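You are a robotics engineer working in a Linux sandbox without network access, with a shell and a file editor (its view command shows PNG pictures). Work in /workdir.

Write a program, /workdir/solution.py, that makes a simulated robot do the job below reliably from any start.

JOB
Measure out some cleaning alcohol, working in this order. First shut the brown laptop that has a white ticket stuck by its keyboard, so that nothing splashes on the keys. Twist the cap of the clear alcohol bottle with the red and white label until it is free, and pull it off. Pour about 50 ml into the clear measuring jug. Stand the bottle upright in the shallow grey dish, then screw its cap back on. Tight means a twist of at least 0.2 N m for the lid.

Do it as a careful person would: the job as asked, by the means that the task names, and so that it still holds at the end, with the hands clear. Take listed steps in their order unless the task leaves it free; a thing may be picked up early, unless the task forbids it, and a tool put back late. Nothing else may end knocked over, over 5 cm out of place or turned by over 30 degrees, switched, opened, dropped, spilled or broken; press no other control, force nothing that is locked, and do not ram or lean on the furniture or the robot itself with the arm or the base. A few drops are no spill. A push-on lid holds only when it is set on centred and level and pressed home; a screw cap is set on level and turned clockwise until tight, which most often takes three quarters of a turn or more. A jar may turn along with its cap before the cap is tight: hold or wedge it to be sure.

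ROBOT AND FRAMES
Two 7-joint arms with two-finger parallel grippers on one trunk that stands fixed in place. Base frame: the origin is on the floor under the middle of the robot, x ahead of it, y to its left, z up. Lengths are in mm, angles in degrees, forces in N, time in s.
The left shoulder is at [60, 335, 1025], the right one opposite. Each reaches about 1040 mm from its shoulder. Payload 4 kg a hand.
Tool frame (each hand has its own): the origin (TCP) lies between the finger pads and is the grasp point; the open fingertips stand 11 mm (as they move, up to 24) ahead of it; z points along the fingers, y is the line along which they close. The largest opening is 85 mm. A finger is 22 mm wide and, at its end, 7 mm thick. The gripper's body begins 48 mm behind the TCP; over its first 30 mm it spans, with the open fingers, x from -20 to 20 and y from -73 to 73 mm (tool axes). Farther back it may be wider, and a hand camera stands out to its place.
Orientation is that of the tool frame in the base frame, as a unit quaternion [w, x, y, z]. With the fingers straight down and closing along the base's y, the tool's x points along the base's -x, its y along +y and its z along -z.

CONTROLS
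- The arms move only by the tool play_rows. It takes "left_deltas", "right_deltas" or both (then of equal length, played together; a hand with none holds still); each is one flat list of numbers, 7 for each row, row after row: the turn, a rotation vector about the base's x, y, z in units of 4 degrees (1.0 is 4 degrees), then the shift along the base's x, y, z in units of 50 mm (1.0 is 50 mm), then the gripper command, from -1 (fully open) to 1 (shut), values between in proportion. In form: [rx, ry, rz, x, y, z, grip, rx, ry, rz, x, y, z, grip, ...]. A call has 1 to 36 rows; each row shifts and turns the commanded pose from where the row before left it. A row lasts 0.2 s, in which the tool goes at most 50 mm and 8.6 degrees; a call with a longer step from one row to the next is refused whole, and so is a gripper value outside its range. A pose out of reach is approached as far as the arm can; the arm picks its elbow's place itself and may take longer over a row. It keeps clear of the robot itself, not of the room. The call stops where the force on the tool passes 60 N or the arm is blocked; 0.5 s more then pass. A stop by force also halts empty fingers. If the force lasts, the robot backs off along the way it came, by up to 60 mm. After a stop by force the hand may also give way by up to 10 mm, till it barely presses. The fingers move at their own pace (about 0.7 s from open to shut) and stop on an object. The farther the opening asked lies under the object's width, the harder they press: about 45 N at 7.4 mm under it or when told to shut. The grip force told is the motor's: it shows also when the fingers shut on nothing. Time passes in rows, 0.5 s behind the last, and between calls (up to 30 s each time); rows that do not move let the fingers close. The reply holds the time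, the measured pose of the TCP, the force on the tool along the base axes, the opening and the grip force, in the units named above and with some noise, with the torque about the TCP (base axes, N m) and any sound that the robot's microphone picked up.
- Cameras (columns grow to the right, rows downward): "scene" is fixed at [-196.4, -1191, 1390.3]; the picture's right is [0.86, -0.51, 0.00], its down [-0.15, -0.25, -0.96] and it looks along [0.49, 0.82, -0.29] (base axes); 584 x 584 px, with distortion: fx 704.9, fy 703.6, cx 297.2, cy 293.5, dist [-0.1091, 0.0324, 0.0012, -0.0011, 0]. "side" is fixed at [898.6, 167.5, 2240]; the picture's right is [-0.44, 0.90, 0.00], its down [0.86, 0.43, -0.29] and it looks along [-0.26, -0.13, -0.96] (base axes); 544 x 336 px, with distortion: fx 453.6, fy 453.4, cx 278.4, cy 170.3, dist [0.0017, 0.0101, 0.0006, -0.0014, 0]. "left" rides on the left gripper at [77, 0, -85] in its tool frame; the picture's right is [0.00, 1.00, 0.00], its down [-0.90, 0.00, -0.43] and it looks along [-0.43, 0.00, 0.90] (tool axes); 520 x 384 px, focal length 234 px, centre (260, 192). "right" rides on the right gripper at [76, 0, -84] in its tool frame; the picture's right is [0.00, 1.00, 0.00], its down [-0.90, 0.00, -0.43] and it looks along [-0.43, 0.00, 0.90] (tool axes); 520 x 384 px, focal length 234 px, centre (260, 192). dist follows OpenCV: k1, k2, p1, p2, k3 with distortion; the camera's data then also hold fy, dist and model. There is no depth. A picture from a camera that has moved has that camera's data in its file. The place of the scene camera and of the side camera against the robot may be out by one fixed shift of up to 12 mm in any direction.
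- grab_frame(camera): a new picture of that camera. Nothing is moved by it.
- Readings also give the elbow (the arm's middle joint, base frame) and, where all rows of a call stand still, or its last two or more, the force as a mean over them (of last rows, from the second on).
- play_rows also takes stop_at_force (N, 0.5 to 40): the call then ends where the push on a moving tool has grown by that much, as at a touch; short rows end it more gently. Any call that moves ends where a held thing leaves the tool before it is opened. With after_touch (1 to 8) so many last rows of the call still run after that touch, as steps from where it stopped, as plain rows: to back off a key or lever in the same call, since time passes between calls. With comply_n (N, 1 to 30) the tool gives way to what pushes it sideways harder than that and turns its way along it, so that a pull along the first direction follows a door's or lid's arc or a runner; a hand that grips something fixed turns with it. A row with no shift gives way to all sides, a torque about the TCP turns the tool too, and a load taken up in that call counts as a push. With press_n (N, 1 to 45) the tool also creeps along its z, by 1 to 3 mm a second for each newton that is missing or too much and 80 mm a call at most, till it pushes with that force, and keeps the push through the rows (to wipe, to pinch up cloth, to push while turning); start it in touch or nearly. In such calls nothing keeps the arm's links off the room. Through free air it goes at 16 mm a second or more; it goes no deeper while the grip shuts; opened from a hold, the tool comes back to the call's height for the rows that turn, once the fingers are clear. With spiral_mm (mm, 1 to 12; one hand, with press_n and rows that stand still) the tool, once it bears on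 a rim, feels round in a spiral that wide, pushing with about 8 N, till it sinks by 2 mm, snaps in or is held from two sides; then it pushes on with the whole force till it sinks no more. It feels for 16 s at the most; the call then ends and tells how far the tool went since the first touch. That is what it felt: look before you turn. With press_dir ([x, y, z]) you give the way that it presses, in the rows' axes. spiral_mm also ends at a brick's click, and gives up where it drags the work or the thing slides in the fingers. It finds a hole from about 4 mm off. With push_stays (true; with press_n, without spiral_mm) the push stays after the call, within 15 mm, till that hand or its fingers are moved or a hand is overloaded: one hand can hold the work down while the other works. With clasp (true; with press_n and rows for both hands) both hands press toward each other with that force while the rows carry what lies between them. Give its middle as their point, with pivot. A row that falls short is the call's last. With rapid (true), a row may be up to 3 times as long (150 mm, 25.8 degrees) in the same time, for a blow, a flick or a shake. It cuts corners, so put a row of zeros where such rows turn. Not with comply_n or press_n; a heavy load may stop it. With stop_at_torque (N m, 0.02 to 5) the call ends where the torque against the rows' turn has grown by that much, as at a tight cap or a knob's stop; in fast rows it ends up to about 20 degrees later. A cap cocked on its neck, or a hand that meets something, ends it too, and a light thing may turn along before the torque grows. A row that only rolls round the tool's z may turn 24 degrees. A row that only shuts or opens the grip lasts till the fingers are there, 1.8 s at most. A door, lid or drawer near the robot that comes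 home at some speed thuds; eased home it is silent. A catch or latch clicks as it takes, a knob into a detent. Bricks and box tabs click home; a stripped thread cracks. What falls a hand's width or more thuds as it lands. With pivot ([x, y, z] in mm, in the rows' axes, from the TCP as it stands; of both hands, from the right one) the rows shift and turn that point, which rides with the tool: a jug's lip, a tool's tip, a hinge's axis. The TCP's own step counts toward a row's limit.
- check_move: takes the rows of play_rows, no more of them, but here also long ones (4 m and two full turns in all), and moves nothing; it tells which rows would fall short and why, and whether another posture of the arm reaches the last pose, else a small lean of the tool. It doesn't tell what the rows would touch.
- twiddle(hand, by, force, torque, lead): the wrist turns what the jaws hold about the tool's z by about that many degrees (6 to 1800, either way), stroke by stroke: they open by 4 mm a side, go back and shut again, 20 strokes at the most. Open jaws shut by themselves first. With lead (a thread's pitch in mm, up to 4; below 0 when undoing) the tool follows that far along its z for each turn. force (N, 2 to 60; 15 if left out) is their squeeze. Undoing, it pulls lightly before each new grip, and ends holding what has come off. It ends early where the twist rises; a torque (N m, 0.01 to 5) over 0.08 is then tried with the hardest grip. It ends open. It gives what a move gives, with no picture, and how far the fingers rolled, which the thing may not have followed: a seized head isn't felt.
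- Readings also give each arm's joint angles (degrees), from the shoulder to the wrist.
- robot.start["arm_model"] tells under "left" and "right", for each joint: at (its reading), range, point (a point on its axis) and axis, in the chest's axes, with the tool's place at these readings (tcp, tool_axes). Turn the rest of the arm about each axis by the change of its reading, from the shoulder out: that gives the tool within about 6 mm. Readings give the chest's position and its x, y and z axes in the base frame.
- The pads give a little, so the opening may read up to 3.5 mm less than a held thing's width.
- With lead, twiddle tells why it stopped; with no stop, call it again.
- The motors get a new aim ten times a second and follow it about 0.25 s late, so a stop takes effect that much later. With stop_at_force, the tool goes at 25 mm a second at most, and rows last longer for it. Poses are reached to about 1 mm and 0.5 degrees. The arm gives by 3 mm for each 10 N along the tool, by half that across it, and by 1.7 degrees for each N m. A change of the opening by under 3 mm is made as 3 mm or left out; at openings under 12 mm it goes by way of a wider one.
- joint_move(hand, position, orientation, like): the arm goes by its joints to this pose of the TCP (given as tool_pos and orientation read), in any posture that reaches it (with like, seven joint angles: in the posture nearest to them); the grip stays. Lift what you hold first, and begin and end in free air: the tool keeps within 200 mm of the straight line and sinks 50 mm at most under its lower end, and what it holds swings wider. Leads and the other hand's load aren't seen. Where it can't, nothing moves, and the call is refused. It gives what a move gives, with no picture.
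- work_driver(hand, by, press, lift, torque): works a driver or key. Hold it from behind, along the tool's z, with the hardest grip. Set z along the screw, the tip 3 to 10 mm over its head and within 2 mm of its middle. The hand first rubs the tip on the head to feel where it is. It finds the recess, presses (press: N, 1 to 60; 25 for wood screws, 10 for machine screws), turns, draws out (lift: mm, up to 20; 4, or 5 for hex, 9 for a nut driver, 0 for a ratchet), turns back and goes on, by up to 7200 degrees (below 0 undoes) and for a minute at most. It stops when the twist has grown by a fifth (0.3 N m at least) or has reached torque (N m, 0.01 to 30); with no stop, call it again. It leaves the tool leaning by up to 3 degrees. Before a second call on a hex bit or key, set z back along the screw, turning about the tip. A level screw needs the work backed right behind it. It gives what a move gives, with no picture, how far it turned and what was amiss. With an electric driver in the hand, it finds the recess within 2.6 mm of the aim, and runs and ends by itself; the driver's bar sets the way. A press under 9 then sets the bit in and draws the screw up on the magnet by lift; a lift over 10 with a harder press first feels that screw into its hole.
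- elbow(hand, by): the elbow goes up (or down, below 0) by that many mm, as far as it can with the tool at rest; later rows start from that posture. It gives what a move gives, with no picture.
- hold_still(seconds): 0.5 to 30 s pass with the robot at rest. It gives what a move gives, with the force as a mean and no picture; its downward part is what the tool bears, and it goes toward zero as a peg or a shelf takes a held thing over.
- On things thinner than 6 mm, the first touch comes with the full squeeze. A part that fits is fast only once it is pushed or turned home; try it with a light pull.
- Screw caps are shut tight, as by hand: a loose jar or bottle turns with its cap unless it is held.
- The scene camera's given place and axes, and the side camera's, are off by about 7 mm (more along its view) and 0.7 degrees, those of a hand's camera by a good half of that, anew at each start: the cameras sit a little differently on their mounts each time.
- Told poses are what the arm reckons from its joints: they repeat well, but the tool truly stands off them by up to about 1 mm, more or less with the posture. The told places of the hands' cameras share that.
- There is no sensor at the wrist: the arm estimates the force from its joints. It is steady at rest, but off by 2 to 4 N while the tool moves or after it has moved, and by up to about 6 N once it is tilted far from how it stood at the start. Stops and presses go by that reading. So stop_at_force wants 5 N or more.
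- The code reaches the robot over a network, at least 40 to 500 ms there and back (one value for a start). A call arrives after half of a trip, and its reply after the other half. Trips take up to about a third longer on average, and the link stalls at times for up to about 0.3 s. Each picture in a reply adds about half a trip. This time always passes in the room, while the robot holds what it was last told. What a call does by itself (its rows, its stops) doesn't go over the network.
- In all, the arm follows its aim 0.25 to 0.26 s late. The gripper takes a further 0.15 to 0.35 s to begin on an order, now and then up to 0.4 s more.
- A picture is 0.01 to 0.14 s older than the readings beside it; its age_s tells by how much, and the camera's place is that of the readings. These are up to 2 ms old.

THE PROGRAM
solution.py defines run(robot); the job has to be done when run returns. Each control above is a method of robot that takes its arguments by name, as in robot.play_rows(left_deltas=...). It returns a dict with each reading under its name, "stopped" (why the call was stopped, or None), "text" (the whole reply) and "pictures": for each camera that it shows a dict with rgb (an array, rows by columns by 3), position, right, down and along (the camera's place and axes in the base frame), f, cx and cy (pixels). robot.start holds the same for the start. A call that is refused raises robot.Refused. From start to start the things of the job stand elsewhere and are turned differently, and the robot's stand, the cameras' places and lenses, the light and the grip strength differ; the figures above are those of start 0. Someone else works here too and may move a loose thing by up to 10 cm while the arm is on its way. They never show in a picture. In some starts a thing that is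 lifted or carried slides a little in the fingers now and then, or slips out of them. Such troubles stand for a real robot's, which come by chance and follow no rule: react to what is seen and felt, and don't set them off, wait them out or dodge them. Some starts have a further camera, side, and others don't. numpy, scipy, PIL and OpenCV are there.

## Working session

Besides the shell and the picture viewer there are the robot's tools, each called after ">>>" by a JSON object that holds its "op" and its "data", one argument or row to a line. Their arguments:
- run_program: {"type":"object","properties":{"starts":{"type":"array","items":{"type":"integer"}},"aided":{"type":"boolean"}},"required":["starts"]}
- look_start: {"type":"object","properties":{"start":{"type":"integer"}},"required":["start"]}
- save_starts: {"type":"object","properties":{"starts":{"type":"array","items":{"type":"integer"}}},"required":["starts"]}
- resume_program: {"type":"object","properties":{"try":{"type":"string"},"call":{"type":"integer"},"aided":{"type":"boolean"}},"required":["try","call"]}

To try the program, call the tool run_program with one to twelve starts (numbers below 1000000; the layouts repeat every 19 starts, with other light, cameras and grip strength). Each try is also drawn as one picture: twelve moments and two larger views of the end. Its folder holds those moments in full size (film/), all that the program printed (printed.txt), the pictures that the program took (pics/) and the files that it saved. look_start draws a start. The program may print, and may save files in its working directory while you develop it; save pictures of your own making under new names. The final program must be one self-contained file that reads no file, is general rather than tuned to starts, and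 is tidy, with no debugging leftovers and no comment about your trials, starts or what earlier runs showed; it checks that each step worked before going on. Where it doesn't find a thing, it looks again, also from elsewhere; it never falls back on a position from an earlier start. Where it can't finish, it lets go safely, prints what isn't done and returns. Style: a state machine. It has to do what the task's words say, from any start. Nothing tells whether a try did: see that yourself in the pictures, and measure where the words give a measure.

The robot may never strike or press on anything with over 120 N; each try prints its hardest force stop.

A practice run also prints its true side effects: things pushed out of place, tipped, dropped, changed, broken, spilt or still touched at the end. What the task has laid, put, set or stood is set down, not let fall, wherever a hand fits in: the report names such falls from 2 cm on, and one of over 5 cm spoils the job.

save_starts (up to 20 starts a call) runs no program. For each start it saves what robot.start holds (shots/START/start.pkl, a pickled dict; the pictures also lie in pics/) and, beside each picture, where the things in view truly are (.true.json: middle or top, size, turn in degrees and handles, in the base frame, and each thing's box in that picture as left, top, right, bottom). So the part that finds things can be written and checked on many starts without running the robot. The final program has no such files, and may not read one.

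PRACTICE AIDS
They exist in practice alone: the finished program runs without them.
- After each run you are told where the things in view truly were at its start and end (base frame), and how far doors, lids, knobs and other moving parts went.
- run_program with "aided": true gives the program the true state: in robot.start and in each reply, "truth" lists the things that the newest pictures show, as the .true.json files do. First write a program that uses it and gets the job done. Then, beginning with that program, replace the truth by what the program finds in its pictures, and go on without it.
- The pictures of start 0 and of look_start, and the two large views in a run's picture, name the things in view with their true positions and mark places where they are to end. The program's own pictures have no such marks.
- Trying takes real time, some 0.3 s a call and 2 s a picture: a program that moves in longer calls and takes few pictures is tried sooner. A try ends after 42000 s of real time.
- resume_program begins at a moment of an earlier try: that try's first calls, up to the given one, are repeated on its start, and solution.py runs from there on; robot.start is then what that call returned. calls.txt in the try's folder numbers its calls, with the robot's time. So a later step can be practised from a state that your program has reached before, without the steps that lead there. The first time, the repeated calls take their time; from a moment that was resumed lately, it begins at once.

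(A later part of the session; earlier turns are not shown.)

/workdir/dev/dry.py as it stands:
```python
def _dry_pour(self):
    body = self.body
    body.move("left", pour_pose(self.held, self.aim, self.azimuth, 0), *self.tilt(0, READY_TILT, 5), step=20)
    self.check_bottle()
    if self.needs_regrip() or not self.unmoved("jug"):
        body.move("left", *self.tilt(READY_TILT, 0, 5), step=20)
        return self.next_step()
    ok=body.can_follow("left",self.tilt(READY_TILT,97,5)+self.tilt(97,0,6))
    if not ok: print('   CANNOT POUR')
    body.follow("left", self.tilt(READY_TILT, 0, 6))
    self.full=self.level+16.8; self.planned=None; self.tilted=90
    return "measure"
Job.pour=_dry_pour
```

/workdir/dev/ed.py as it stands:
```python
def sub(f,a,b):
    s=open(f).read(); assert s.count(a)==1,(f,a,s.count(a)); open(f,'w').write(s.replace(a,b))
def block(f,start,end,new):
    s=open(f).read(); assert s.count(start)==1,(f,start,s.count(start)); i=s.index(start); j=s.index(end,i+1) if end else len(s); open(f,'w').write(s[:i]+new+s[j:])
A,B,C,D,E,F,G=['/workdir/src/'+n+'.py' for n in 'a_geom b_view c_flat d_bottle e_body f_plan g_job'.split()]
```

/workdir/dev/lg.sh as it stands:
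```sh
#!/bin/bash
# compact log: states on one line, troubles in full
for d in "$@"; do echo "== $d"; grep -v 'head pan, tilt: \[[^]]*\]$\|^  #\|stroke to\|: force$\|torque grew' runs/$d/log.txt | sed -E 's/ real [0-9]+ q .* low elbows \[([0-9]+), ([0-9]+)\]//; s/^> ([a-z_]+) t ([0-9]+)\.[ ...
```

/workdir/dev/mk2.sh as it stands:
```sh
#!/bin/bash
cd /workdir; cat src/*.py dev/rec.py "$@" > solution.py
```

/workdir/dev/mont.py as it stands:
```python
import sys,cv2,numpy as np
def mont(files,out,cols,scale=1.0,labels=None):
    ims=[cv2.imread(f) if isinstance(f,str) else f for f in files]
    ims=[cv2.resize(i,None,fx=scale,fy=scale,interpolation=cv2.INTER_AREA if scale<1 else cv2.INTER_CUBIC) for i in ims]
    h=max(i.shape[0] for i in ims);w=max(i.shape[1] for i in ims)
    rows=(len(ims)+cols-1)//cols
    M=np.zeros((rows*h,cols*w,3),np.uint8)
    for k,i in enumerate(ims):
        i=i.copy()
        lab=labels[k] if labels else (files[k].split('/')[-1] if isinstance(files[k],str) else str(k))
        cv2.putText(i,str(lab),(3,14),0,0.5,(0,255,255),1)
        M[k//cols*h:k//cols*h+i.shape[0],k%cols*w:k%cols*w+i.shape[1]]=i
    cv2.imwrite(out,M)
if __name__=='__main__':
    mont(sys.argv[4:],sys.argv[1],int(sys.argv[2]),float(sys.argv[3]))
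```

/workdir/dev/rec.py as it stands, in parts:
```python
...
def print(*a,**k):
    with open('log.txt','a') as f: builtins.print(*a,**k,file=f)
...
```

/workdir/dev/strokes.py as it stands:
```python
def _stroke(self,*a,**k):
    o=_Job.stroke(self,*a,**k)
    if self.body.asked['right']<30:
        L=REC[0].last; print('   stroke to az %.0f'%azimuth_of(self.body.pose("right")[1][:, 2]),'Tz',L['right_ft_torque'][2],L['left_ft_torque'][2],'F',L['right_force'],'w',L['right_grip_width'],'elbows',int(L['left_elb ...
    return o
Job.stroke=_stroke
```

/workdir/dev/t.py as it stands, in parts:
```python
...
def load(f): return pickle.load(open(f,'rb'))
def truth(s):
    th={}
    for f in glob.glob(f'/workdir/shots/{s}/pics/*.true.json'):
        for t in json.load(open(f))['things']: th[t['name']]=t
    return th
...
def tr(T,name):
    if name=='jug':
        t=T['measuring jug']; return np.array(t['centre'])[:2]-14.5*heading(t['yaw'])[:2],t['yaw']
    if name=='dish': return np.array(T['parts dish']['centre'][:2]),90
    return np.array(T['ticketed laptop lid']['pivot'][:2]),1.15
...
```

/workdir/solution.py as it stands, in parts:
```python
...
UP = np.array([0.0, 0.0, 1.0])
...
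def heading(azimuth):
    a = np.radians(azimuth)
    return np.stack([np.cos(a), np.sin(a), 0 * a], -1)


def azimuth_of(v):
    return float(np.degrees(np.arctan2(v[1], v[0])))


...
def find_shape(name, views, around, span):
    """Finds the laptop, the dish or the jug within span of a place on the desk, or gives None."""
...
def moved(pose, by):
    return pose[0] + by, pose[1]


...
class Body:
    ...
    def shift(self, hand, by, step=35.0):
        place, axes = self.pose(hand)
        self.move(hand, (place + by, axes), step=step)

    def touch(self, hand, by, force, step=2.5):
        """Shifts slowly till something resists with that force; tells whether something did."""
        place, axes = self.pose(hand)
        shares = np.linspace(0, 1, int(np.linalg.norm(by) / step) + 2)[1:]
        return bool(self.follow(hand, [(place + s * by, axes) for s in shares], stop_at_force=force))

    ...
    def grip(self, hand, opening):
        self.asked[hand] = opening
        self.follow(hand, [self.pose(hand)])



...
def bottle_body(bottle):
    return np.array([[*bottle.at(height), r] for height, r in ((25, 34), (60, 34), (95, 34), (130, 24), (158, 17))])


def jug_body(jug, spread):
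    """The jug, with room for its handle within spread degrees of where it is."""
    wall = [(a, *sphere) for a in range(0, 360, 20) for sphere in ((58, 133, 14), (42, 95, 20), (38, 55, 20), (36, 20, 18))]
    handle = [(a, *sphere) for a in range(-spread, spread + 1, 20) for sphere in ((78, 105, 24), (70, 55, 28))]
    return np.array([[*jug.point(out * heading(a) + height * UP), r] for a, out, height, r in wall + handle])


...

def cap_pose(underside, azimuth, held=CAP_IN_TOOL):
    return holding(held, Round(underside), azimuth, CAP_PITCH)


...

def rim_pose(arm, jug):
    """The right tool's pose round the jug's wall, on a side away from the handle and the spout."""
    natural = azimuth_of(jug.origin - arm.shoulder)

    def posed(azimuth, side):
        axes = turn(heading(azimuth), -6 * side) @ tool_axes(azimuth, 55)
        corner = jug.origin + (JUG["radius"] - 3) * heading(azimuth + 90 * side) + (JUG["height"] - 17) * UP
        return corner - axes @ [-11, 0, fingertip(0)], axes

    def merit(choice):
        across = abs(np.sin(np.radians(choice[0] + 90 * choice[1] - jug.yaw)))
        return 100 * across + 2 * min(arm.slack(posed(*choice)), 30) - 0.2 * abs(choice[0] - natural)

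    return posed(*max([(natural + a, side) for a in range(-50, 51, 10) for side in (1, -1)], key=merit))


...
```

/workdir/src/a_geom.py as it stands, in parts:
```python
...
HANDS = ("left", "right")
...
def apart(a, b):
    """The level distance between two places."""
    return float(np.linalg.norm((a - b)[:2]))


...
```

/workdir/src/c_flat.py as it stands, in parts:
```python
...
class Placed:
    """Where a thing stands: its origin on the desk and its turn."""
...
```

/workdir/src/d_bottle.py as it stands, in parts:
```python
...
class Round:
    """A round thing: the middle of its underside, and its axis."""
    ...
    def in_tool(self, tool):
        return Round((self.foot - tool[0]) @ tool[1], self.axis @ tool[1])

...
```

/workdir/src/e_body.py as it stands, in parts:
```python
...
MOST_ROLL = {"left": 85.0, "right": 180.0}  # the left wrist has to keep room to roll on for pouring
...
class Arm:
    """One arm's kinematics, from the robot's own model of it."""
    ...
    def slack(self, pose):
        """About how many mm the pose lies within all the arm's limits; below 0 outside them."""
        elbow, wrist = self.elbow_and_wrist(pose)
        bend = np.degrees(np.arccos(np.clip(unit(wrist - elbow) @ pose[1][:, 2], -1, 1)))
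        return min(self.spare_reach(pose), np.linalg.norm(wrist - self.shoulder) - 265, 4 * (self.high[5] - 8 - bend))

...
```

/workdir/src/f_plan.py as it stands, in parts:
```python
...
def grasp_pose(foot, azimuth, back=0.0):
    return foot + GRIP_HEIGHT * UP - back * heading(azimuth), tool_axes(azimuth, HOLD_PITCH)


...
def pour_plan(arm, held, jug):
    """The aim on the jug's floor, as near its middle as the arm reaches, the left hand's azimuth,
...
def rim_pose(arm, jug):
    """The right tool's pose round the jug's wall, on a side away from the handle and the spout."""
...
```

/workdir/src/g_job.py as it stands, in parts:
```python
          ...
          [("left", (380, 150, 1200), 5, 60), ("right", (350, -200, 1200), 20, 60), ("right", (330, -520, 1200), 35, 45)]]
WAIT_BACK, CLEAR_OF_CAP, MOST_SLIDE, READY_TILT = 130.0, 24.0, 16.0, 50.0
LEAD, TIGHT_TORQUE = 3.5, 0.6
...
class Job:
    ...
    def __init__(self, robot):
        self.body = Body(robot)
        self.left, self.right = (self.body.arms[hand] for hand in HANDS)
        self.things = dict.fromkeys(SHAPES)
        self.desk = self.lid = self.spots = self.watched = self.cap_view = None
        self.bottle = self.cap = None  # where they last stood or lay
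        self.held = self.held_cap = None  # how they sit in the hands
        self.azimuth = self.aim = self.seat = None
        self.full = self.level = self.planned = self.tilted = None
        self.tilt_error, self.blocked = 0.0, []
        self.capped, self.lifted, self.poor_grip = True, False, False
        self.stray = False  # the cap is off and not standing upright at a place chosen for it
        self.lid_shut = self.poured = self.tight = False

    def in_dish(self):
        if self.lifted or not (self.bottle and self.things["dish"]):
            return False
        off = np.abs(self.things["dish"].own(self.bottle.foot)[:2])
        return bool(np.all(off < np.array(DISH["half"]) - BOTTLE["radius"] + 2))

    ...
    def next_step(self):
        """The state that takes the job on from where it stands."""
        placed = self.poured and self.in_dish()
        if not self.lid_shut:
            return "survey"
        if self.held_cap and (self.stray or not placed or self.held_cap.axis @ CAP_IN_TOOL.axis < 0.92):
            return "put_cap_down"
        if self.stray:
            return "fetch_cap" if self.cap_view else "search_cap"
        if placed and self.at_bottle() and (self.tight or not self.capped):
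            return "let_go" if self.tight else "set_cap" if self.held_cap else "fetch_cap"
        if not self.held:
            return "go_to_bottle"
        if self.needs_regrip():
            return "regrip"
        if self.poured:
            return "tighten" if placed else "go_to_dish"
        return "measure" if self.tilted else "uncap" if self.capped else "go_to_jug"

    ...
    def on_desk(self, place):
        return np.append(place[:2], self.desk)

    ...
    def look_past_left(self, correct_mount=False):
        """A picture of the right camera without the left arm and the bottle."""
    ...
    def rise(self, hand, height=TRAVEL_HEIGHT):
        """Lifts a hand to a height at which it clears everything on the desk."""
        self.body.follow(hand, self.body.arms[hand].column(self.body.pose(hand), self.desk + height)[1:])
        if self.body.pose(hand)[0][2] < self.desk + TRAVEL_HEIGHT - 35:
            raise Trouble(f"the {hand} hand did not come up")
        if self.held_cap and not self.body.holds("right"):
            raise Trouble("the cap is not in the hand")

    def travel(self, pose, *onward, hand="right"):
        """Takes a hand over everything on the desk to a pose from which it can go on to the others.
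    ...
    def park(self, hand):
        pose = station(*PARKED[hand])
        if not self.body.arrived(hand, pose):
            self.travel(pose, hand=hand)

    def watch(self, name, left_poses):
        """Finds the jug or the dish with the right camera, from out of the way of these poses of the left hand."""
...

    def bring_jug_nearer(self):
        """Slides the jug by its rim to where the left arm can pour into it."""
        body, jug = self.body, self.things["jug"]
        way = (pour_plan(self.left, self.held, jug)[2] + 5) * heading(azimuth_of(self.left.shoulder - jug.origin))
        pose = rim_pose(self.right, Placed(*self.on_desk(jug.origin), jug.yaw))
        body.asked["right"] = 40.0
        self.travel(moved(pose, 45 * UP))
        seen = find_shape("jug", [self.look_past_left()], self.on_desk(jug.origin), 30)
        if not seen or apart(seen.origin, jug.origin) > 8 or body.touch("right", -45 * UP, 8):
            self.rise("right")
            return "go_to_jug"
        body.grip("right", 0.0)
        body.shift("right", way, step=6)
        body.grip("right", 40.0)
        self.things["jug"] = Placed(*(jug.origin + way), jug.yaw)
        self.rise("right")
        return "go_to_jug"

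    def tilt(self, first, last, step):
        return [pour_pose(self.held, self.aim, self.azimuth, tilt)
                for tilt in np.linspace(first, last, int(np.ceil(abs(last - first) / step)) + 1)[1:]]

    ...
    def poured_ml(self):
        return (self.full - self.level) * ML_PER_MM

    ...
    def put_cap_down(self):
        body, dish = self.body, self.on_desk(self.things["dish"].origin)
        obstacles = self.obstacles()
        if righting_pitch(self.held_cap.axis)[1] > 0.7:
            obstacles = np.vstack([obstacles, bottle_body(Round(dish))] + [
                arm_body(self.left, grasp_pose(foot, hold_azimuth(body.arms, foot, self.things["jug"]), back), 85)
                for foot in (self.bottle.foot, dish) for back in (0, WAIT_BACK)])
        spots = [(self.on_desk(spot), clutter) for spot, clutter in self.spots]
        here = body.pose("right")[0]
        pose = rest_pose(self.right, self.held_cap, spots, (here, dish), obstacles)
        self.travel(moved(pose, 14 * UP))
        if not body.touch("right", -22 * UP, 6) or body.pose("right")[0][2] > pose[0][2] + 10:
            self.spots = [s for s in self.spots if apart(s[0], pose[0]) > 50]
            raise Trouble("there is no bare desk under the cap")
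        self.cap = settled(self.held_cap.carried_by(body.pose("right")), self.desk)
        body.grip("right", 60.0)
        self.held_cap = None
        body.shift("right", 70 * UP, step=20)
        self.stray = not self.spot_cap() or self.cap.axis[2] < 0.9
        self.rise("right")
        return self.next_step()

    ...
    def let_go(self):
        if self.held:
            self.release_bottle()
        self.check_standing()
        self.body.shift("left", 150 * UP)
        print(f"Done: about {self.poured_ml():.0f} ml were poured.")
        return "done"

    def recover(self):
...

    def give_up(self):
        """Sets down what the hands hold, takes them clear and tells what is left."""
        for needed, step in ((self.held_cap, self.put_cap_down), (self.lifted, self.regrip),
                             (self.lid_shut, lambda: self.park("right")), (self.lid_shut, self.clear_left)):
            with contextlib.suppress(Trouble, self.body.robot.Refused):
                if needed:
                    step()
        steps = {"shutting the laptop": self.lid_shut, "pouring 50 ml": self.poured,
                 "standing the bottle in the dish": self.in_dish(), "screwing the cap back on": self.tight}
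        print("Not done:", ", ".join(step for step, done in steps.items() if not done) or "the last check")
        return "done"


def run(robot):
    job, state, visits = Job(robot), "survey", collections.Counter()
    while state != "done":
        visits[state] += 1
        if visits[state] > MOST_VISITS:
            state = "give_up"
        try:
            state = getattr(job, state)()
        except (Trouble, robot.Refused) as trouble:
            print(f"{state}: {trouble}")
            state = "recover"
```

```bash
cd /workdir; N=30 W=200 dev/lg.sh $(cd runs; ls -d 026_*) | grep -v '^$'
```

```text
== 026_start197
>survey 0 >shut_lid 40 >go_to_bottle 75 >take_bottle 92 >uncap 110 >put_cap_down 185 >go_to_jug 205 >pour 225 >measure 243 
POUR full 75.9 from 75.9 tilt 88.17147284102836 to 58.31139083347442 held [-78.9   0.1  18.4] [0.978, 0.0, -0.207]
>go_to_dish 245 >stand_bottle 260 >fetch_cap 280 >set_cap 298 >tighten 337 >let_go 412 
Done: about 53 ml were poured.
>end 420 real 4038 
== 026_start204
>survey 0 >shut_lid 31 >go_to_bottle 63 >take_bottle 76 >uncap 91 >put_cap_down 163 >go_to_jug 187 >pour 211 >measure 230 
POUR full 64.9 from 64.9 tilt 90.61376308379553 to 47.065830983713035 held [-83.    0.1  19.6] [0.969, -0.001, -0.246]
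>go_to_dish 232 >stand_bottle 252 >fetch_cap 270 >set_cap 294 >tighten 337 >let_go 404 
Done: about 54 ml were poured.
>end 412 real 3962 
== 026_start210
>survey 0 >shut_lid 37 >go_to_bottle 70 >take_bottle 83 >uncap 98 >put_cap_down 165 >go_to_jug 182 >pour 200 >measure 219 
POUR full 64.5 from 64.5 tilt 90.71170093869513 to 46.84185491398863 held [-78.3   0.   17.2] [0.982, 0.002, -0.191]
>go_to_dish 221 >stand_bottle 236 >fetch_cap 252 >set_cap 272 >tighten 306 >let_go 380 
Done: about 53 ml were poured.
>end 388 real 3873 
== 026_start211
>survey 0 >shut_lid 32 >go_to_bottle 65 >take_bottle 79 >uncap 95 >put_cap_down 166 >go_to_jug 183 >pour 208 >measure 226 
POUR full 73.2 from 73.2 tilt 88.77059247116583 to 56.93053160525469 held [-78.9   0.4  16.7] [0.981, -0.001, -0.193]
>go_to_dish 228 >stand_bottle 244 >fetch_cap 262 >set_cap 287 >tighten 322 >let_go 391 
Done: about 49 ml were poured.
>end 398 real 4777 
== 026_start212
>survey 0 >shut_lid 39 >go_to_bottle 74 >take_bottle 90 >uncap 107 >put_cap_down 181 >go_to_jug 199 >pour 222 >measure 240 
POUR full 72.8 from 72.8 tilt 88.85841079702118 to 56.20051203704022 held [-79.5  -0.7  16.9] [0.981, 0.007, -0.194]
>go_to_dish 242 >stand_bottle 259 >fetch_cap 278 >set_cap 299 >tighten 336 >let_go 407 
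Done: about 50 ml were poured.
>end 416 real 3991 
== 026_start213
>survey 0 >shut_lid 32 >go_to_bottle 66 >take_bottle 80 >uncap 97 >put_cap_down 170 >go_to_jug 188 >pour 210 >measure 228 
POUR full 70.2 from 70.2 tilt 89.44473666771025 to 53.15379010353213 held [-79.3   0.1  16.4] [0.979, -0.002, -0.202]
>go_to_dish 230 >stand_bottle 247 >fetch_cap 266 >set_cap 284 >tighten 320 >let_go 390 
Done: about 51 ml were poured.
>end 398 real 3999 
== 026_start214
>survey 0 >shut_lid 37 >go_to_bottle 72 >take_bottle 87 >uncap 102 >put_cap_down 170 >go_to_jug 195 >pour 217 >measure 234 
POUR full 59.4 from 59.4 tilt 91.83086569510007 to 43.92344319219279 held [-77.9  -0.9  17.8] [0.978, 0.006, -0.207]
>go_to_dish 237 >stand_bottle 250 >fetch_cap 267 >set_cap 292 >tighten 337 >let_go 420 
Done: about 47 ml were poured.
>end 428 real 3964 
== 026_start215
>survey 0 >shut_lid 31 >go_to_bottle 65 >take_bottle 79 >uncap 95 >put_cap_down 166 >go_to_jug 183 >pour 204 >measure 224 
POUR full 57.6 from 57.6 tilt 92.24729419877053 to 41.16497026674147 held [-79.5   0.1  17.2] [0.981, -0.001, -0.193]
>go_to_dish 226 >stand_bottle 242 >fetch_cap 259 >set_cap 276 >tighten 311 >let_go 382 
Done: about 50 ml were poured.
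>end 390 real 3806 
== 026_start216
>survey 0 >shut_lid 37 >go_to_bottle 71 >take_bottle 86 >uncap 100 >put_cap_down 167 >go_to_jug 184 >pour 201 >measure 218 
POUR full 55.5 from 55.5 tilt 92.71701150270506 to 40.705572250506975 held [-78.9  -0.7  19.4] [0.977, 0.004, -0.215]
>pour 220 >measure 236 
POUR full 55.5 from 40.7 tilt 91.82808776796692 to 39.970141316911125 held [-78.8  -0.7  19.3] [0.976, 0.004, -0.216]
>go_to_dish 238 >stand_bottle 251 >fetch_cap 268 >set_cap 284 >tighten 317 >let_go 380 
Done: about 47 ml were poured.
>end 387 real 4291 
== 026_start217
>survey 0 >shut_lid 33 >go_to_bottle 69 >take_bottle 85 >uncap 105 >put_cap_down 184 >go_to_jug 204 >pour 219 >measure 240 
POUR full 70.3 from 70.3 tilt 89.41611434861373 to 52.98703981385666 held [-79.5  -0.   18. ] [0.979, -0.002, -0.203]
>go_to_dish 242 >stand_bottle 263 >fetch_cap 283 >set_cap 305 >tighten 346 >let_go 426 
Done: about 52 ml were poured.
>end 435 real 4011 
== 026_start218
>survey 0 >shut_lid 34 >go_to_bottle 71 >take_bottle 85 >uncap 105 >put_cap_down 185 >go_to_jug 214 >pour 241 >measure 261 
POUR full 58.3 from 58.3 tilt 92.09096833784186 to 40.16275854044058 held [-78.6   0.6  17.7] [0.979, -0.003, -0.202]
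>go_to_dish 264 >stand_bottle 282 >fetch_cap 304 >set_cap 334 >tighten 389 >let_go 466 
Done: about 55 ml were poured.
>end 476 real 3999 
== 026_start219
>survey 0 >shut_lid 39 >go_to_bottle 77 >take_bottle 93 >uncap 112 >put_cap_down 189 >go_to_jug 210 >bring_jug_nearer 220 >go_to_jug 248 >pour 274 >measure 293 
POUR full 59.3 from 59.3 tilt 91.85796131532913 to 42.02227171928244 held [-78.8   0.5  18.7] [0.979, -0.002, -0.206]
>go_to_dish 295 >stand_bottle 313 >fetch_cap 334 >set_cap 352 >tighten 393 >let_go 470 
Done: about 52 ml were poured.
>end 478 real 3975 
```

```bash
cd /workdir; cat > /tmp/a.py <<'E'
exec(open('/workdir/dev/t.py').read())
st=load('/workdir/shots/0/start.pkl'); chest=np.array(st['chest position']); arms={h:Arm(st['arm_model'][h],chest,MOST_ROLL[h]) for h in HANDS}; L=arms['left']; R=arms['right']
held=Round((0,0,0)).in_tool(grasp_pose(np.zeros(3),0))
for s in range(19):
    T=truth(s); d=np.array(T['parts dish']['centre'][:2]); j,yaw=tr(T,'jug'); b=np.array(T['alcohol bottle']['centre'][:2])
    jug=Placed(*j,760,yaw); aim,az,short=pour_plan(L,held,jug)
    print(s,'dish',d,'jug',j.round(),'rel',(j-d).round(),'bottle',b,'rel',b-d,'b-j %.0f'%np.linalg.norm(b-j),'off %.0f short %.0f'%(apart(aim,jug.origin),short),'rimslack %.0f'%R.slack(rim_pose(R,jug)),'jug-Rsh %.0f'%apart(jug.origin,R.shoulder),'b-Lsh %.0f'%np.linalg.norm(b-L.shoulder[:2]))
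E
python3 /tmp/a.py
```

```text
0 dish [ 700. -120.] jug [ 464. -415.] rel [-236. -295.] bottle [456. 124.] rel [-244.  244.] b-j 539 off 0 short 0 rimslack 169 jug-Rsh 413 b-Lsh 446
1 dish [ 850. -220.] jug [ 589. -395.] rel [-261. -175.] bottle [ 686. -186.] rel [-164.   34.] b-j 230 off 0 short 0 rimslack 105 jug-Rsh 533 b-Lsh 811
2 dish [ 700. -170.] jug [ 510. -408.] rel [-190. -238.] bottle [457.  56.] rel [-243.  226.] b-j 467 off 0 short 0 rimslack 207 jug-Rsh 457 b-Lsh 482
3 dish [750. -20.] jug [ 569. -279.] rel [-181. -259.] bottle [466. 130.] rel [-284.  150.] b-j 421 off 0 short 0 rimslack 77 jug-Rsh 512 b-Lsh 453
4 dish [ 750. -170.] jug [ 576. -438.] rel [-174. -268.] bottle [ 562. -100.] rel [-188.   70.] b-j 339 off 0 short 0 rimslack 99 jug-Rsh 527 b-Lsh 661
5 dish [ 800. -120.] jug [ 688. -309.] rel [-112. -189.] bottle [683. -60.] rel [-117.   60.] b-j 249 off 0 short 0 rimslack 209 jug-Rsh 628 b-Lsh 735
6 dish [800. -70.] jug [ 708. -333.] rel [ -92. -263.] bottle [546. -43.] rel [-254.   27.] b-j 333 off 0 short 0 rimslack 213 jug-Rsh 648 b-Lsh 613
7 dish [ 800. -120.] jug [ 546. -145.] rel [-254.  -25.] bottle [698. -58.] rel [-102.   62.] b-j 175 off 0 short 0 rimslack 110 jug-Rsh 520 b-Lsh 747
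8 dish [750. -20.] jug [ 574. -192.] rel [-176. -172.] bottle [493.  25.] rel [-257.   45.] b-j 231 off 0 short 0 rimslack 189 jug-Rsh 532 b-Lsh 530
9 dish [ 750. -220.] jug [ 541. -409.] rel [-209. -189.] bottle [ 650. -240.] rel [-100.  -20.] b-j 201 off 0 short 0 rimslack 106 jug-Rsh 487 b-Lsh 820
10 dish [ 850. -120.] jug [ 797. -415.] rel [ -53. -295.] bottle [579.  -6.] rel [-271.  114.] b-j 464 off 28 short 37 rimslack 145 jug-Rsh 742 b-Lsh 618
11 dish [750. -20.] jug [ 514. -232.] rel [-236. -212.] bottle [558.  60.] rel [-192.   80.] b-j 296 off 0 short 0 rimslack 61 jug-Rsh 465 b-Lsh 567
12 dish [ 700. -220.] jug [ 542. -431.] rel [-158. -211.] bottle [ 566. -236.] rel [-134.  -16.] b-j 196 off 0 short 0 rimslack 219 jug-Rsh 492 b-Lsh 759
13 dish [ 850. -170.] jug [ 658. -277.] rel [-192. -107.] bottle [ 581. -114.] rel [-269.   56.] b-j 181 off 0 short 0 rimslack 184 jug-Rsh 601 b-Lsh 685
14 dish [ 650. -220.] jug [ 418. -459.] rel [-232. -239.] bottle [ 406. -120.] rel [-244.  100.] b-j 339 off 0 short 0 rimslack 143 jug-Rsh 381 b-Lsh 568
15 dish [ 700. -220.] jug [ 565. -453.] rel [-135. -233.] bottle [ 547. -258.] rel [-153.  -38.] b-j 196 off 0 short 0 rimslack 111 jug-Rsh 520 b-Lsh 763
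16 dish [700. -70.] jug [ 560. -245.] rel [-140. -175.] bottle [461. 152.] rel [-239.  222.] b-j 410 off 0 short 0 rimslack 100 jug-Rsh 507 b-Lsh 439
17 dish [ 800. -170.] jug [ 717. -445.] rel [ -83. -275.] bottle [571. -67.] rel [-229.  103.] b-j 406 off 28 short 6 rimslack 216 jug-Rsh 667 b-Lsh 647
18 dish [ 750. -170.] jug [ 622. -462.] rel [-128. -292.] bottle [503. -83.] rel [-247.   87.] b-j 397 off 0 short 0 rimslack 149 jug-Rsh 577 b-Lsh 606
```

```bash
cd /workdir; cat > /tmp/e.py <<'E'
exec(open('/workdir/dev/ed.py').read())
sub(F,'''def cap_pose(underside''','''BOTTLE_IN_TOOL = Round((0, 0, 0)).in_tool(grasp_pose(np.zeros(3), 0))


def cap_pose(underside''')
sub(F,'''def rim_pose(arm, jug):''','''def within_reach(arm, held, jug):
    """The jug, brought so much nearer that the left arm can pour into it."""
    way = (pour_plan(arm, held, jug)[2] + 5) * heading(azimuth_of(arm.shoulder - jug.origin))
    return Placed(*(jug.origin + way), jug.yaw)


def rim_pose(arm, jug):''')
block(G,'''    def bring_jug_nearer(self):''','''    def tilt(self, first''','''    def slide_jug(self, place):
        """Slides the jug by its rim, if it still stands where it was seen."""
        body, jug = self.body, self.things["jug"]
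        body.asked["right"] = 40.0
        self.travel(moved(rim_pose(self.right, Placed(*self.on_desk(jug.origin), jug.yaw)), 45 * UP))
        seen = find_shape("jug", [self.look_past_left()], self.on_desk(jug.origin), 30)
        if seen and apart(seen.origin, jug.origin) < 8 and not body.touch("right", -45 * UP, 8):
            body.grip("right", 0.0)
            body.shift("right", (place - jug.origin) * [1, 1, 0], step=6)
            body.grip("right", 40.0)
            self.things["jug"] = Placed(*place, jug.yaw)
        self.rise("right")

    def bring_jug_nearer(self):
        self.jug_at_home = self.jug_at_home or self.things["jug"]
        self.slide_jug(within_reach(self.left, self.held, self.things["jug"]).origin)
        return "go_to_jug"

    def jug_astray(self):
        return bool(self.jug_at_home) and apart(self.things["jug"].origin, self.jug_at_home.origin) > MOST_ASTRAY

    def put_jug_back(self):
        self.watch("jug", [])
        if not self.jug_astray():
            return self.next_step()
        self.slide_jug(self.jug_at_home.origin)
        return "put_jug_back"

''')
sub(G,'''WAIT_BACK, CLEAR_OF_CAP, MOST_SLIDE, READY_TILT = 130.0, 24.0, 16.0, 50.0''','''WAIT_BACK, CLEAR_OF_CAP, MOST_SLIDE, MOST_ASTRAY, READY_TILT = 130.0, 24.0, 16.0, 42.0, 50.0''')
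sub(G,'''        self.desk = self.lid = self.spots = self.watched = self.cap_view = None
''','''        self.desk = self.lid = self.spots = self.watched = self.cap_view = self.jug_at_home = None
''')
sub(G,'''        self.lid_shut = self.poured = self.tight = False
''','''        self.lid_shut = self.poured = self.tight = self.left_standing = False
''')
sub(G,'''            return "survey"
        if self.held_cap and (self.stray''','''            return "survey"
        if self.left_standing:
            return "put_jug_back" if self.jug_astray() else "report"
        if self.held_cap and (self.stray''')
sub(G,'''        self.body.shift("left", 150 * UP)
        print(f"Done: about {self.poured_ml():.0f} ml were poured.")
        return "done"
''','''        self.body.shift("left", 150 * UP)
        self.left_standing = self.in_dish()
        return self.next_step()
''')
block(G,'''    def give_up(self):''','''def run(robot):''','''    def give_up(self):
        """Sets down what the hands hold and takes them clear."""
        for needed, step in ((self.held_cap, self.put_cap_down), (self.lifted, self.regrip),
                             (self.lid_shut, lambda: self.park("right")), (self.lid_shut, self.clear_left)):
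            with contextlib.suppress(Trouble, self.body.robot.Refused):
                if needed:
                    step()
        return "report"

    def report(self):
        steps = {"shutting the laptop": self.lid_shut, "pouring 50 ml": self.poured,
                 "standing the bottle in the dish": self.in_dish(), "screwing the cap back on": self.tight,
                 "the last look at the bottle": self.left_standing, "putting the jug back": not self.jug_astray()}
        if self.full:
            print(f"About {self.poured_ml():.0f} ml were poured.")
        missing = [step for step, done in steps.items() if not done]
        print(f"Not done: {', '.join(missing)}." if missing else "The job is done.")
        return "done"


''')
sub(G,'''            obstacles = np.vstack([obstacles, bottle_body(Round(dish))] + [''','''            jug = within_reach(self.left, BOTTLE_IN_TOOL, self.things["jug"])
            obstacles = np.vstack([obstacles, jug_body(jug, 20), bottle_body(Round(dish))] + [''')
E
python3 /tmp/e.py
cat > dev/moved.py <<'E'
_DONE=set()
def _nudge(self,k):
    rng=np.random.default_rng(int(abs(self.body.robot.start['left_tool_pos'][0]*10))+k)
    d=rng.uniform(70,100)*heading(rng.uniform(0,360)); print('   TEST NUDGE',k,d); return d
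def _wrapm(name,k):
    f=getattr(Job,name)
    def g(self):
        if name not in _DONE:
            _DONE.add(name); d=_nudge(self,k)
            if k==0: self.bottle=Round(self.bottle.foot+d)
            if k in (1,2): n=('jug','dish')[k-1]; t=self.things[n]; self.things[n]=Placed(*(t.origin+d),t.yaw)
            if k==3: self.cap=Round(self.cap.foot+d,self.cap.axis)
        return f(self)
    setattr(Job,name,g)
for _k,_n in enumerate(('go_to_bottle','go_to_jug','go_to_dish','fetch_cap')): _wrapm(_n,_k)
E
cat > dev/farjug.py <<'E'
_pour_plan=pour_plan
class _Short:
    def __init__(s,a): s.a=a; s.shoulder=a.shoulder
    def slack(s,p): return s.a.slack(p)-70
def pour_plan(arm,held,jug): return _pour_plan(_Short(arm),held,jug)
E
dev/mk2.sh dev/log.py dev/strokes.py dev/dry.py dev/moved.py dev/farjug.py; python3 -c "
exec(open('solution.py').read())"; sed -n '/^def run/,$p' src/g_job.py
```

```text
def run(robot):
    job, state, visits = Job(robot), "survey", collections.Counter()
    while state != "done":
        visits[state] += 1
        if visits[state] > MOST_VISITS:
            state = "give_up"
        try:
            state = getattr(job, state)()
        except (Trouble, robot.Refused) as trouble:
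            print(f"{state}: {trouble}")
            state = "recover"
```

>>> {"op": "run_program", "data": {
  "starts": [238,226,220,221,222,224],
  "aided": true
}}

```text
start 238: the program ran to its end; ended at 613 s after 319 calls; force stops 0; side effects: none; picture: runs/027_start238/film.png
truly, at the start (base frame, mm): ticketed laptop lid middle [909.0, 244.0, 914.0], turned to 70.0 degrees (shut 0.0, open 112.0); alcohol bottle middle [579.0, -6.0, 844.0], turned -59.0 degrees; measuring jug middle [797.0, -401.0, 832.0], turned 89.0 degrees; parts dish middle [850.0, -120.0, 766.0], turned 90.0 degrees; lid middle [579.0, -6.0, 923.0], turned -59.0 degrees
truly, at the end (base frame, mm): ticketed laptop lid middle [818.0, 242.0, 786.0], turned to -0.0 degrees (shut 0.0, open 112.0); alcohol bottle middle [849.0, -122.0, 848.0], turned -52.0 degrees; measuring jug middle [799.0, -408.0, 832.0], turned 93.0 degrees; parts dish middle [850.0, -120.0, 766.0], turned 90.0 degrees; lid middle [849.0, -122.0, 927.0], turned 44.0 degrees; ticketed laptop middle [820.0, 242.0, 770.0], turned -89.0 degrees; mains lead middle [1001.0, -220.0, 771.0]; charger lead middle [901.0, -297.0, 763.0]; laptop charger middle [950.0, -400.0, 775.0], turned 0.0 degrees
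truly, parts that move: ticketed laptop lid turns from 0 (shut) to 112 (open) degrees: 70 at the start, -0 to 70 on the way, -0 at the end; right desk top drawer slides from 0 (shut) to 430 (open) mm: 0 at the start, 0 to 0 on the way, 0 at the end; right desk second drawer slides from 0 (shut) to 430 (open) mm: 0 at the start, 0 to 0 on the way, 0 at the end

start 226: the program ran to its end; ended at 660 s after 336 calls; force stops 0; side effects: none; picture: runs/027_start226/film.png
truly, at the start (base frame, mm): ticketed laptop lid middle [859.0, 194.0, 914.0], turned to 70.0 degrees (shut 0.0, open 112.0); alcohol bottle middle [571.0, -67.0, 844.0], turned -92.0 degrees; measuring jug middle [710.0, -458.0, 832.0], turned -120.0 degrees; parts dish middle [800.0, -170.0, 766.0], turned 90.0 degrees; lid middle [571.0, -67.0, 923.0], turned -92.0 degrees
truly, at the end (base frame, mm): ticketed laptop lid middle [768.0, 192.0, 786.0], turned to -0.0 degrees (shut 0.0, open 112.0); alcohol bottle middle [800.0, -173.0, 848.0], turned -91.0 degrees; measuring jug middle [720.0, -457.0, 832.0], turned -100.0 degrees; parts dish middle [800.0, -170.0, 766.0], turned 90.0 degrees; lid middle [800.0, -173.0, 927.0], turned -7.0 degrees; ticketed laptop middle [770.0, 192.0, 770.0], turned -89.0 degrees; mains lead middle [951.0, -270.0, 772.0]; charger lead middle [852.0, -346.0, 763.0]; loose mains plug middle [1064.0, -291.0, 767.0], turned -33.0 degrees
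truly, parts that move: ticketed laptop lid turns from 0 (shut) to 112 (open) degrees: 70 at the start, -0 to 70 on the way, -0 at the end; right desk top drawer slides from 0 (shut) to 430 (open) mm: 0 at the start, 0 to 0 on the way, 0 at the end; right desk second drawer slides from 0 (shut) to 430 (open) mm: 0 at the start, 0 to 0 on the way, 0 at the end

start 220: the program ran to its end; ended at 732 s after 333 calls; force stops 5, the hardest at 81 N; side effects: water jug was pushed out of place; picture: runs/027_start220/film.png
truly, at the start (base frame, mm): ticketed laptop lid middle [809.0, 344.0, 914.0], turned to 70.0 degrees (shut 0.0, open 112.0); alcohol bottle middle [558.0, 60.0, 844.0], turned 36.0 degrees; measuring jug middle [516.0, -218.0, 832.0], turned 83.0 degrees; parts dish middle [750.0, -20.0, 766.0], turned 90.0 degrees; lid middle [558.0, 60.0, 923.0], turned 36.0 degrees
truly, at the end (base frame, mm): ticketed laptop lid middle [718.0, 342.0, 786.0], turned to -0.0 degrees (shut 0.0, open 112.0); alcohol bottle middle [748.0, -21.0, 848.0], turned 33.0 degrees; measuring jug middle [498.0, -283.0, 832.0], turned 68.0 degrees; parts dish middle [750.0, -20.0, 766.0], turned 90.0 degrees; lid middle [748.0, -21.0, 927.0], turned 119.0 degrees; mains lead middle [902.0, -120.0, 772.0]; charger lead middle [799.0, -200.0, 763.0]; ticketed laptop middle [720.0, 342.0, 770.0], turned -89.0 degrees; loose mains plug middle [1014.0, -141.0, 767.0], turned -33.0 degrees; laptop charger middle [850.0, -300.0, 775.0], turned 0.0 degrees; charger tip middle [989.0, -260.0, 765.0], turned 11.0 degrees
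truly, parts that move: ticketed laptop lid turns from 0 (shut) to 112 (open) degrees: 70 at the start, -0 to 70 on the way, -0 at the end; ticketed laptop test button slides from 0 (shut) to 2 (open) mm: -0 at the start, -0 to -0 on the way, -0 at the end; right desk top drawer slides from 0 (shut) to 430 (open) mm: 0 at the start, 0 to 0 on the way, 0 at the end; right desk second drawer slides from 0 (shut) to 430 (open) mm: 0 at the start, 0 to 0 on the way, 0 at the end

start 221: the program ran to its end; ended at 693 s after 383 calls; force stops 0; side effects: none; picture: runs/027_start221/film.png
truly, at the start (base frame, mm): ticketed laptop lid middle [759.0, 144.0, 914.0], turned to 70.0 degrees (shut 0.0, open 112.0); alcohol bottle middle [566.0, -236.0, 844.0], turned -95.0 degrees; measuring jug middle [548.0, -444.0, 832.0], turned -65.0 degrees; parts dish middle [700.0, -220.0, 766.0], turned 90.0 degrees; lid middle [566.0, -236.0, 923.0], turned -95.0 degrees; computer mouse middle [588.0, 599.0, 777.0], turned -80.0 degrees
truly, at the end (base frame, mm): ticketed laptop lid middle [668.0, 142.0, 786.0], turned to -0.0 degrees (shut 0.0, open 112.0); alcohol bottle middle [700.0, -225.0, 848.0], turned -94.0 degrees; measuring jug middle [548.0, -444.0, 832.0], turned -65.0 degrees; parts dish middle [700.0, -220.0, 766.0], turned 90.0 degrees; lid middle [700.0, -225.0, 928.0], turned -171.0 degrees; mains lead middle [852.0, -320.0, 772.0]; charger lead middle [749.0, -400.0, 763.0]; ticketed laptop middle [670.0, 142.0, 770.0], turned -89.0 degrees; loose mains plug middle [964.0, -341.0, 767.0], turned -33.0 degrees; laptop charger middle [800.0, -500.0, 775.0], turned 0.0 degrees; charger tip middle [939.0, -460.0, 765.0],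 turned 11.0 degrees
truly, parts that move: ticketed laptop lid turns from 0 (shut) to 112 (open) degrees: 70 at the start, -0 to 70 on the way, -0 at the end; ticketed laptop power button slides from 0 (shut) to 2 (open) mm: -0 at the start, -0 to -0 on the way, -0 at the end; ticketed laptop test button slides from 0 (shut) to 2 (open) mm: -0 at the start, -0 to -0 on the way, -0 at the end; right desk top drawer slides from 0 (shut) to 430 (open) mm: 0 at the start, 0 to 0 on the way, 0 at the end; right desk second drawer slides from 0 (shut) to 430 (open) mm: 0 at the start, 0 to 0 on the way, 0 at the end

start 222: the program ran to its end; ended at 462 s after 269 calls; force stops 0; side effects: none; picture: runs/027_start222/film.png
truly, at the start (base frame, mm): ticketed laptop lid middle [909.0, 194.0, 914.0], turned to 70.0 degrees (shut 0.0, open 112.0); alcohol bottle middle [581.0, -114.0, 844.0], turned 44.0 degrees; measuring jug middle [654.0, -291.0, 832.0], turned -108.0 degrees; parts dish middle [850.0, -170.0, 766.0], turned 90.0 degrees; lid middle [581.0, -114.0, 923.0], turned 44.0 degrees
truly, at the end (base frame, mm): ticketed laptop lid middle [818.0, 192.0, 786.0], turned to -0.0 degrees (shut 0.0, open 112.0); alcohol bottle middle [848.0, -171.0, 848.0], turned 46.0 degrees; measuring jug middle [654.0, -291.0, 832.0], turned -108.0 degrees; parts dish middle [850.0, -170.0, 766.0], turned 90.0 degrees; lid middle [848.0, -171.0, 927.0], turned 119.0 degrees; mains lead middle [1002.0, -270.0, 772.0]; charger lead middle [899.0, -350.0, 763.0]; ticketed laptop middle [820.0, 192.0, 770.0], turned -89.0 degrees; loose mains plug middle [1114.0, -291.0, 767.0], turned -33.0 degrees; laptop charger middle [950.0, -450.0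, 775.0], turned 0.0 degrees; charger tip middle [1089.0, -410.0, 765.0], turned 11.0 degrees
truly, parts that move: ticketed laptop lid turns from 0 (shut) to 112 (open) degrees: 70 at the start, -0 to 70 on the way, -0 at the end; ticketed laptop power button slides from 0 (shut) to 2 (open) mm: -0 at the start, -0 to -0 on the way, -0 at the end; ticketed laptop test button slides from 0 (shut) to 2 (open) mm: -0 at the start, -0 to -0 on the way, -0 at the end; right desk top drawer slides from 0 (shut) to 430 (open) mm: 0 at the start, 0 to 0 on the way, 0 at the end; right desk second drawer slides from 0 (shut) to 430 (open) mm: 0 at the start, 0 to 0 on the way, 0 at the end

start 224: the program ran to its end; ended at 511 s after 279 calls; force stops 0; side effects: none; picture: runs/027_start224/film.png
truly, at the start (base frame, mm): ticketed laptop lid middle [759.0, 144.0, 914.0], turned to 70.0 degrees (shut 0.0, open 112.0); alcohol bottle middle [547.0, -258.0, 844.0], turned -148.0 degrees; measuring jug middle [579.0, -457.0, 832.0], turned -16.0 degrees; parts dish middle [700.0, -220.0, 766.0], turned 90.0 degrees; lid middle [547.0, -258.0, 923.0], turned -149.0 degrees; computer mouse middle [588.0, 599.0, 777.0], turned -80.0 degrees
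truly, at the end (base frame, mm): ticketed laptop lid middle [668.0, 142.0, 786.0], turned to -0.0 degrees (shut 0.0, open 112.0); alcohol bottle middle [697.0, -223.0, 848.0], turned -147.0 degrees; measuring jug middle [579.0, -457.0, 832.0], turned -16.0 degrees; parts dish middle [700.0, -220.0, 766.0], turned 90.0 degrees; lid middle [697.0, -223.0, 927.0], turned 36.0 degrees; mains lead middle [852.0, -320.0, 772.0]; charger lead middle [749.0, -400.0, 763.0]; ticketed laptop middle [670.0, 142.0, 770.0], turned -89.0 degrees; loose mains plug middle [964.0, -341.0, 767.0], turned -33.0 degrees; laptop charger middle [800.0, -500.0, 775.0], turned 0.0 degrees; charger tip middle [939.0, -460.0, 765.0], turned 11.0 degrees
truly, parts that move: ticketed laptop lid turns from 0 (shut) to 112 (open) degrees: 70 at the start, -0 to 70 on the way, -0 at the end; right desk top drawer slides from 0 (shut) to 430 (open) mm: 0 at the start, 0 to 0 on the way, 0 at the end; right desk second drawer slides from 0 (shut) to 430 (open) mm: 0 at the start, 0 to 0 on the way, 0 at the end
```

```bash
cd /workdir; N=45 W=190 dev/lg.sh $(cd runs; ls -d 027_*) | grep -v '^$\|^POUR\|^About'
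```

```text
== 027_start220
>survey 0 >shut_lid 33 >go_to_bottle 70 
   TEST NUDGE 0 [-77.3   8.7   0. ]
>go_to_bottle 87 >take_bottle 92 >uncap 114 >put_cap_down 195 >go_to_jug 217 
   TEST NUDGE 1 [-63.8 -47.6   0. ]
>go_to_jug 229 >pour 246 >measure 256 
>go_to_dish 258 
   TEST NUDGE 2 [-53.2 -58.1   0. ]
>go_to_dish 277 >stand_bottle 290 >fetch_cap 312 
   TEST NUDGE 3 [-72.2  -2.6   0. ]
   [play_rows] stopped in row 2 (right hand): the force on the tool passed its limit at 70 N (the readings are from after the stop); the commanded pose is now the measured one
fetch_cap: the right hand did not get to its place: stopped in row 2 (right hand): the force on the tool passed its limit at 70 N (the readings are from after the stop); the commanded pose i
>recover 324 >fetch_cap 342 
   [play_rows] stopped in row 2 (right hand): the force on the tool passed its limit at 73 N (the readings are from after the stop); the commanded pose is now the measured one
fetch_cap: the right hand did not get to its place: stopped in row 2 (right hand): the force on the tool passed its limit at 73 N (the readings are from after the stop); the commanded pose i
>recover 360 >fetch_cap 374 
   [play_rows] stopped in row 2 (right hand): the force on the tool passed its limit at 81 N (the readings are from after the stop); the commanded pose is now the measured one
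fetch_cap: the right hand did not get to its place: stopped in row 2 (right hand): the force on the tool passed its limit at 81 N (the readings are from after the stop); the commanded pose i
>recover 385 >fetch_cap 399 
   [play_rows] stopped in row 2 (right hand): the force on the tool passed its limit at 74 N (the readings are from after the stop); the commanded pose is now the measured one
fetch_cap: the right hand did not get to its place: stopped in row 2 (right hand): the force on the tool passed its limit at 74 N (the readings are from after the stop); the commanded pose i
>recover 409 >fetch_cap 423 
   [play_rows] stopped in row 2 (right hand): the force on the tool passed its limit at 67 N (the readings are from after the stop); the commanded pose is now the measured one
fetch_cap: the right hand did not get to its place: stopped in row 2 (right hand): the force on the tool passed its limit at 67 N (the readings are from after the stop); the commanded pose i
>recover 434 >fetch_cap 448 
fetch_cap: the right hand did not get to its place: out of reach
>recover 458 >fetch_cap 472 >fetch_cap 482 >fetch_cap 501 >put_cap_down 524 >go_to_bottle 541 >take_bottle 559 >fetch_cap 579 >set_cap 601 >tighten 642 >let_go 723 >report 732 
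The job is done.
>end 732 real 2584 
== 027_start221
>survey 0 >shut_lid 30 >go_to_bottle 63 
   TEST NUDGE 0 [-65.2 -56.8   0. ]
>go_to_bottle 75 >take_bottle 78 >uncap 92 >put_cap_down 158 >go_to_jug 175 
   TEST NUDGE 1 [88.3 22.   0. ]
>go_to_jug 184 >pour 196 >measure 202 
>go_to_dish 205 
   TEST NUDGE 2 [ 6.8 87.8  0. ]
>go_to_dish 219 >stand_bottle 229 >fetch_cap 245 
   TEST NUDGE 3 [-92.8  17.2   0. ]
>fetch_cap 256 >put_cap_down 289 
   [play_rows] stopped in row 27 (right hand): the held thing left the tool; the commanded pose is now the measured one
put_cap_down: the right hand did not get to its place: stopped in row 27 (right hand): the held thing left the tool; the commanded pose is now the measured one
>recover 297 >search_cap 308 >fetch_cap 311 >put_cap_down 329 >go_to_bottle 344 >take_bottle 358 >fetch_cap 371 
   [play_rows] heard: thud | stopped in row 10 (right hand): the held thing left the tool; the commanded pose is now the measured one
fetch_cap: the cap is not in the hand
>recover 394 >search_cap 409 >fetch_cap 427 >put_cap_down 456 
      3 REFUSED joint_move it found no way there; nothing moved
>fetch_cap 490 >put_cap_down 519 >go_to_bottle 540 >take_bottle 556 >fetch_cap 570 >set_cap 588 >tighten 619 >let_go 686 >report 692 
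The job is done.
>end 692 real 2562 
== 027_start222
>survey 0 >shut_lid 37 >go_to_bottle 71 
   TEST NUDGE 0 [ 88.7 -21.6   0. ]
>go_to_bottle 87 >take_bottle 95 >uncap 110 >put_cap_down 174 >go_to_jug 192 
   TEST NUDGE 1 [36.1 91.   0. ]
>go_to_jug 201 >pour 213 >measure 220 
>go_to_dish 222 
   TEST NUDGE 2 [45.9 58.1  0. ]
>go_to_dish 235 >stand_bottle 245 >fetch_cap 262 
   TEST NUDGE 3 [-76.7  -1.1   0. ]
>fetch_cap 270 >put_cap_down 299 >go_to_bottle 313 >take_bottle 327 >fetch_cap 341 >set_cap 359 >tighten 390 >let_go 455 >report 461 
The job is done.
>end 461 real 1782 
== 027_start224
>survey 0 >shut_lid 31 >go_to_bottle 65 
   TEST NUDGE 0 [ 71.  -59.9   0. ]
>go_to_bottle 80 >take_bottle 90 >uncap 105 >put_cap_down 174 >go_to_jug 193 
   TEST NUDGE 1 [54.5 56.3  0. ]
>go_to_jug 203 >pour 215 >measure 225 
>go_to_dish 227 
   TEST NUDGE 2 [-83.7  16.7   0. ]
>go_to_dish 241 >stand_bottle 252 >fetch_cap 269 
   TEST NUDGE 3 [57.8 47.3  0. ]
>search_cap 281 >fetch_cap 312 >put_cap_down 329 >go_to_bottle 347 >take_bottle 362 >fetch_cap 377 >set_cap 402 >tighten 435 >let_go 504 >report 511 
The job is done.
>end 511 real 2011 
== 027_start226
>survey 0 >shut_lid 33 >go_to_bottle 69 
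   TEST NUDGE 0 [72.8 20.7  0. ]
>go_to_bottle 84 >take_bottle 88 >uncap 107 >put_cap_down 183 >go_to_jug 204 
   TEST NUDGE 1 [ -9.9 -78.8   0. ]
>go_to_jug 215 >bring_jug_nearer 220 >go_to_jug 243 >bring_jug_nearer 251 >go_to_jug 272 >pour 291 >measure 300 
>go_to_dish 303 
   TEST NUDGE 2 [74.3  6.7  0. ]
>go_to_dish 320 >stand_bottle 333 >fetch_cap 353 
   TEST NUDGE 3 [-34.4  75.4   0. ]
>search_cap 363 >fetch_cap 391 >put_cap_down 418 >go_to_bottle 435 >take_bottle 455 >fetch_cap 472 >set_cap 495 >tighten 534 >let_go 608 >put_jug_back 616 >put_jug_back 650 >report 659 
The job is done.
>end 659 real 2448 
== 027_start238
>survey 0 >shut_lid 32 >go_to_bottle 68 
   TEST NUDGE 0 [-73.4  14.4   0. ]
>go_to_bottle 84 >take_bottle 88 >uncap 104 >put_cap_down 175 >go_to_jug 193 
   TEST NUDGE 1 [-15.2  97.7   0. ]
>go_to_jug 202 >bring_jug_nearer 206 >go_to_jug 234 >pour 259 >measure 267 
>go_to_dish 269 
   TEST NUDGE 2 [ 71.3 -17.8   0. ]
>go_to_dish 284 >stand_bottle 296 >fetch_cap 315 
   TEST NUDGE 3 [ 5.8 85.4  0. ]
>search_cap 324 >fetch_cap 351 >put_cap_down 374 >go_to_bottle 390 >take_bottle 409 >fetch_cap 425 >set_cap 447 >tighten 483 >let_go 553 >put_jug_back 561 >put_jug_back 600 >report 612 
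The job is done.
>end 612 real 2288 
```

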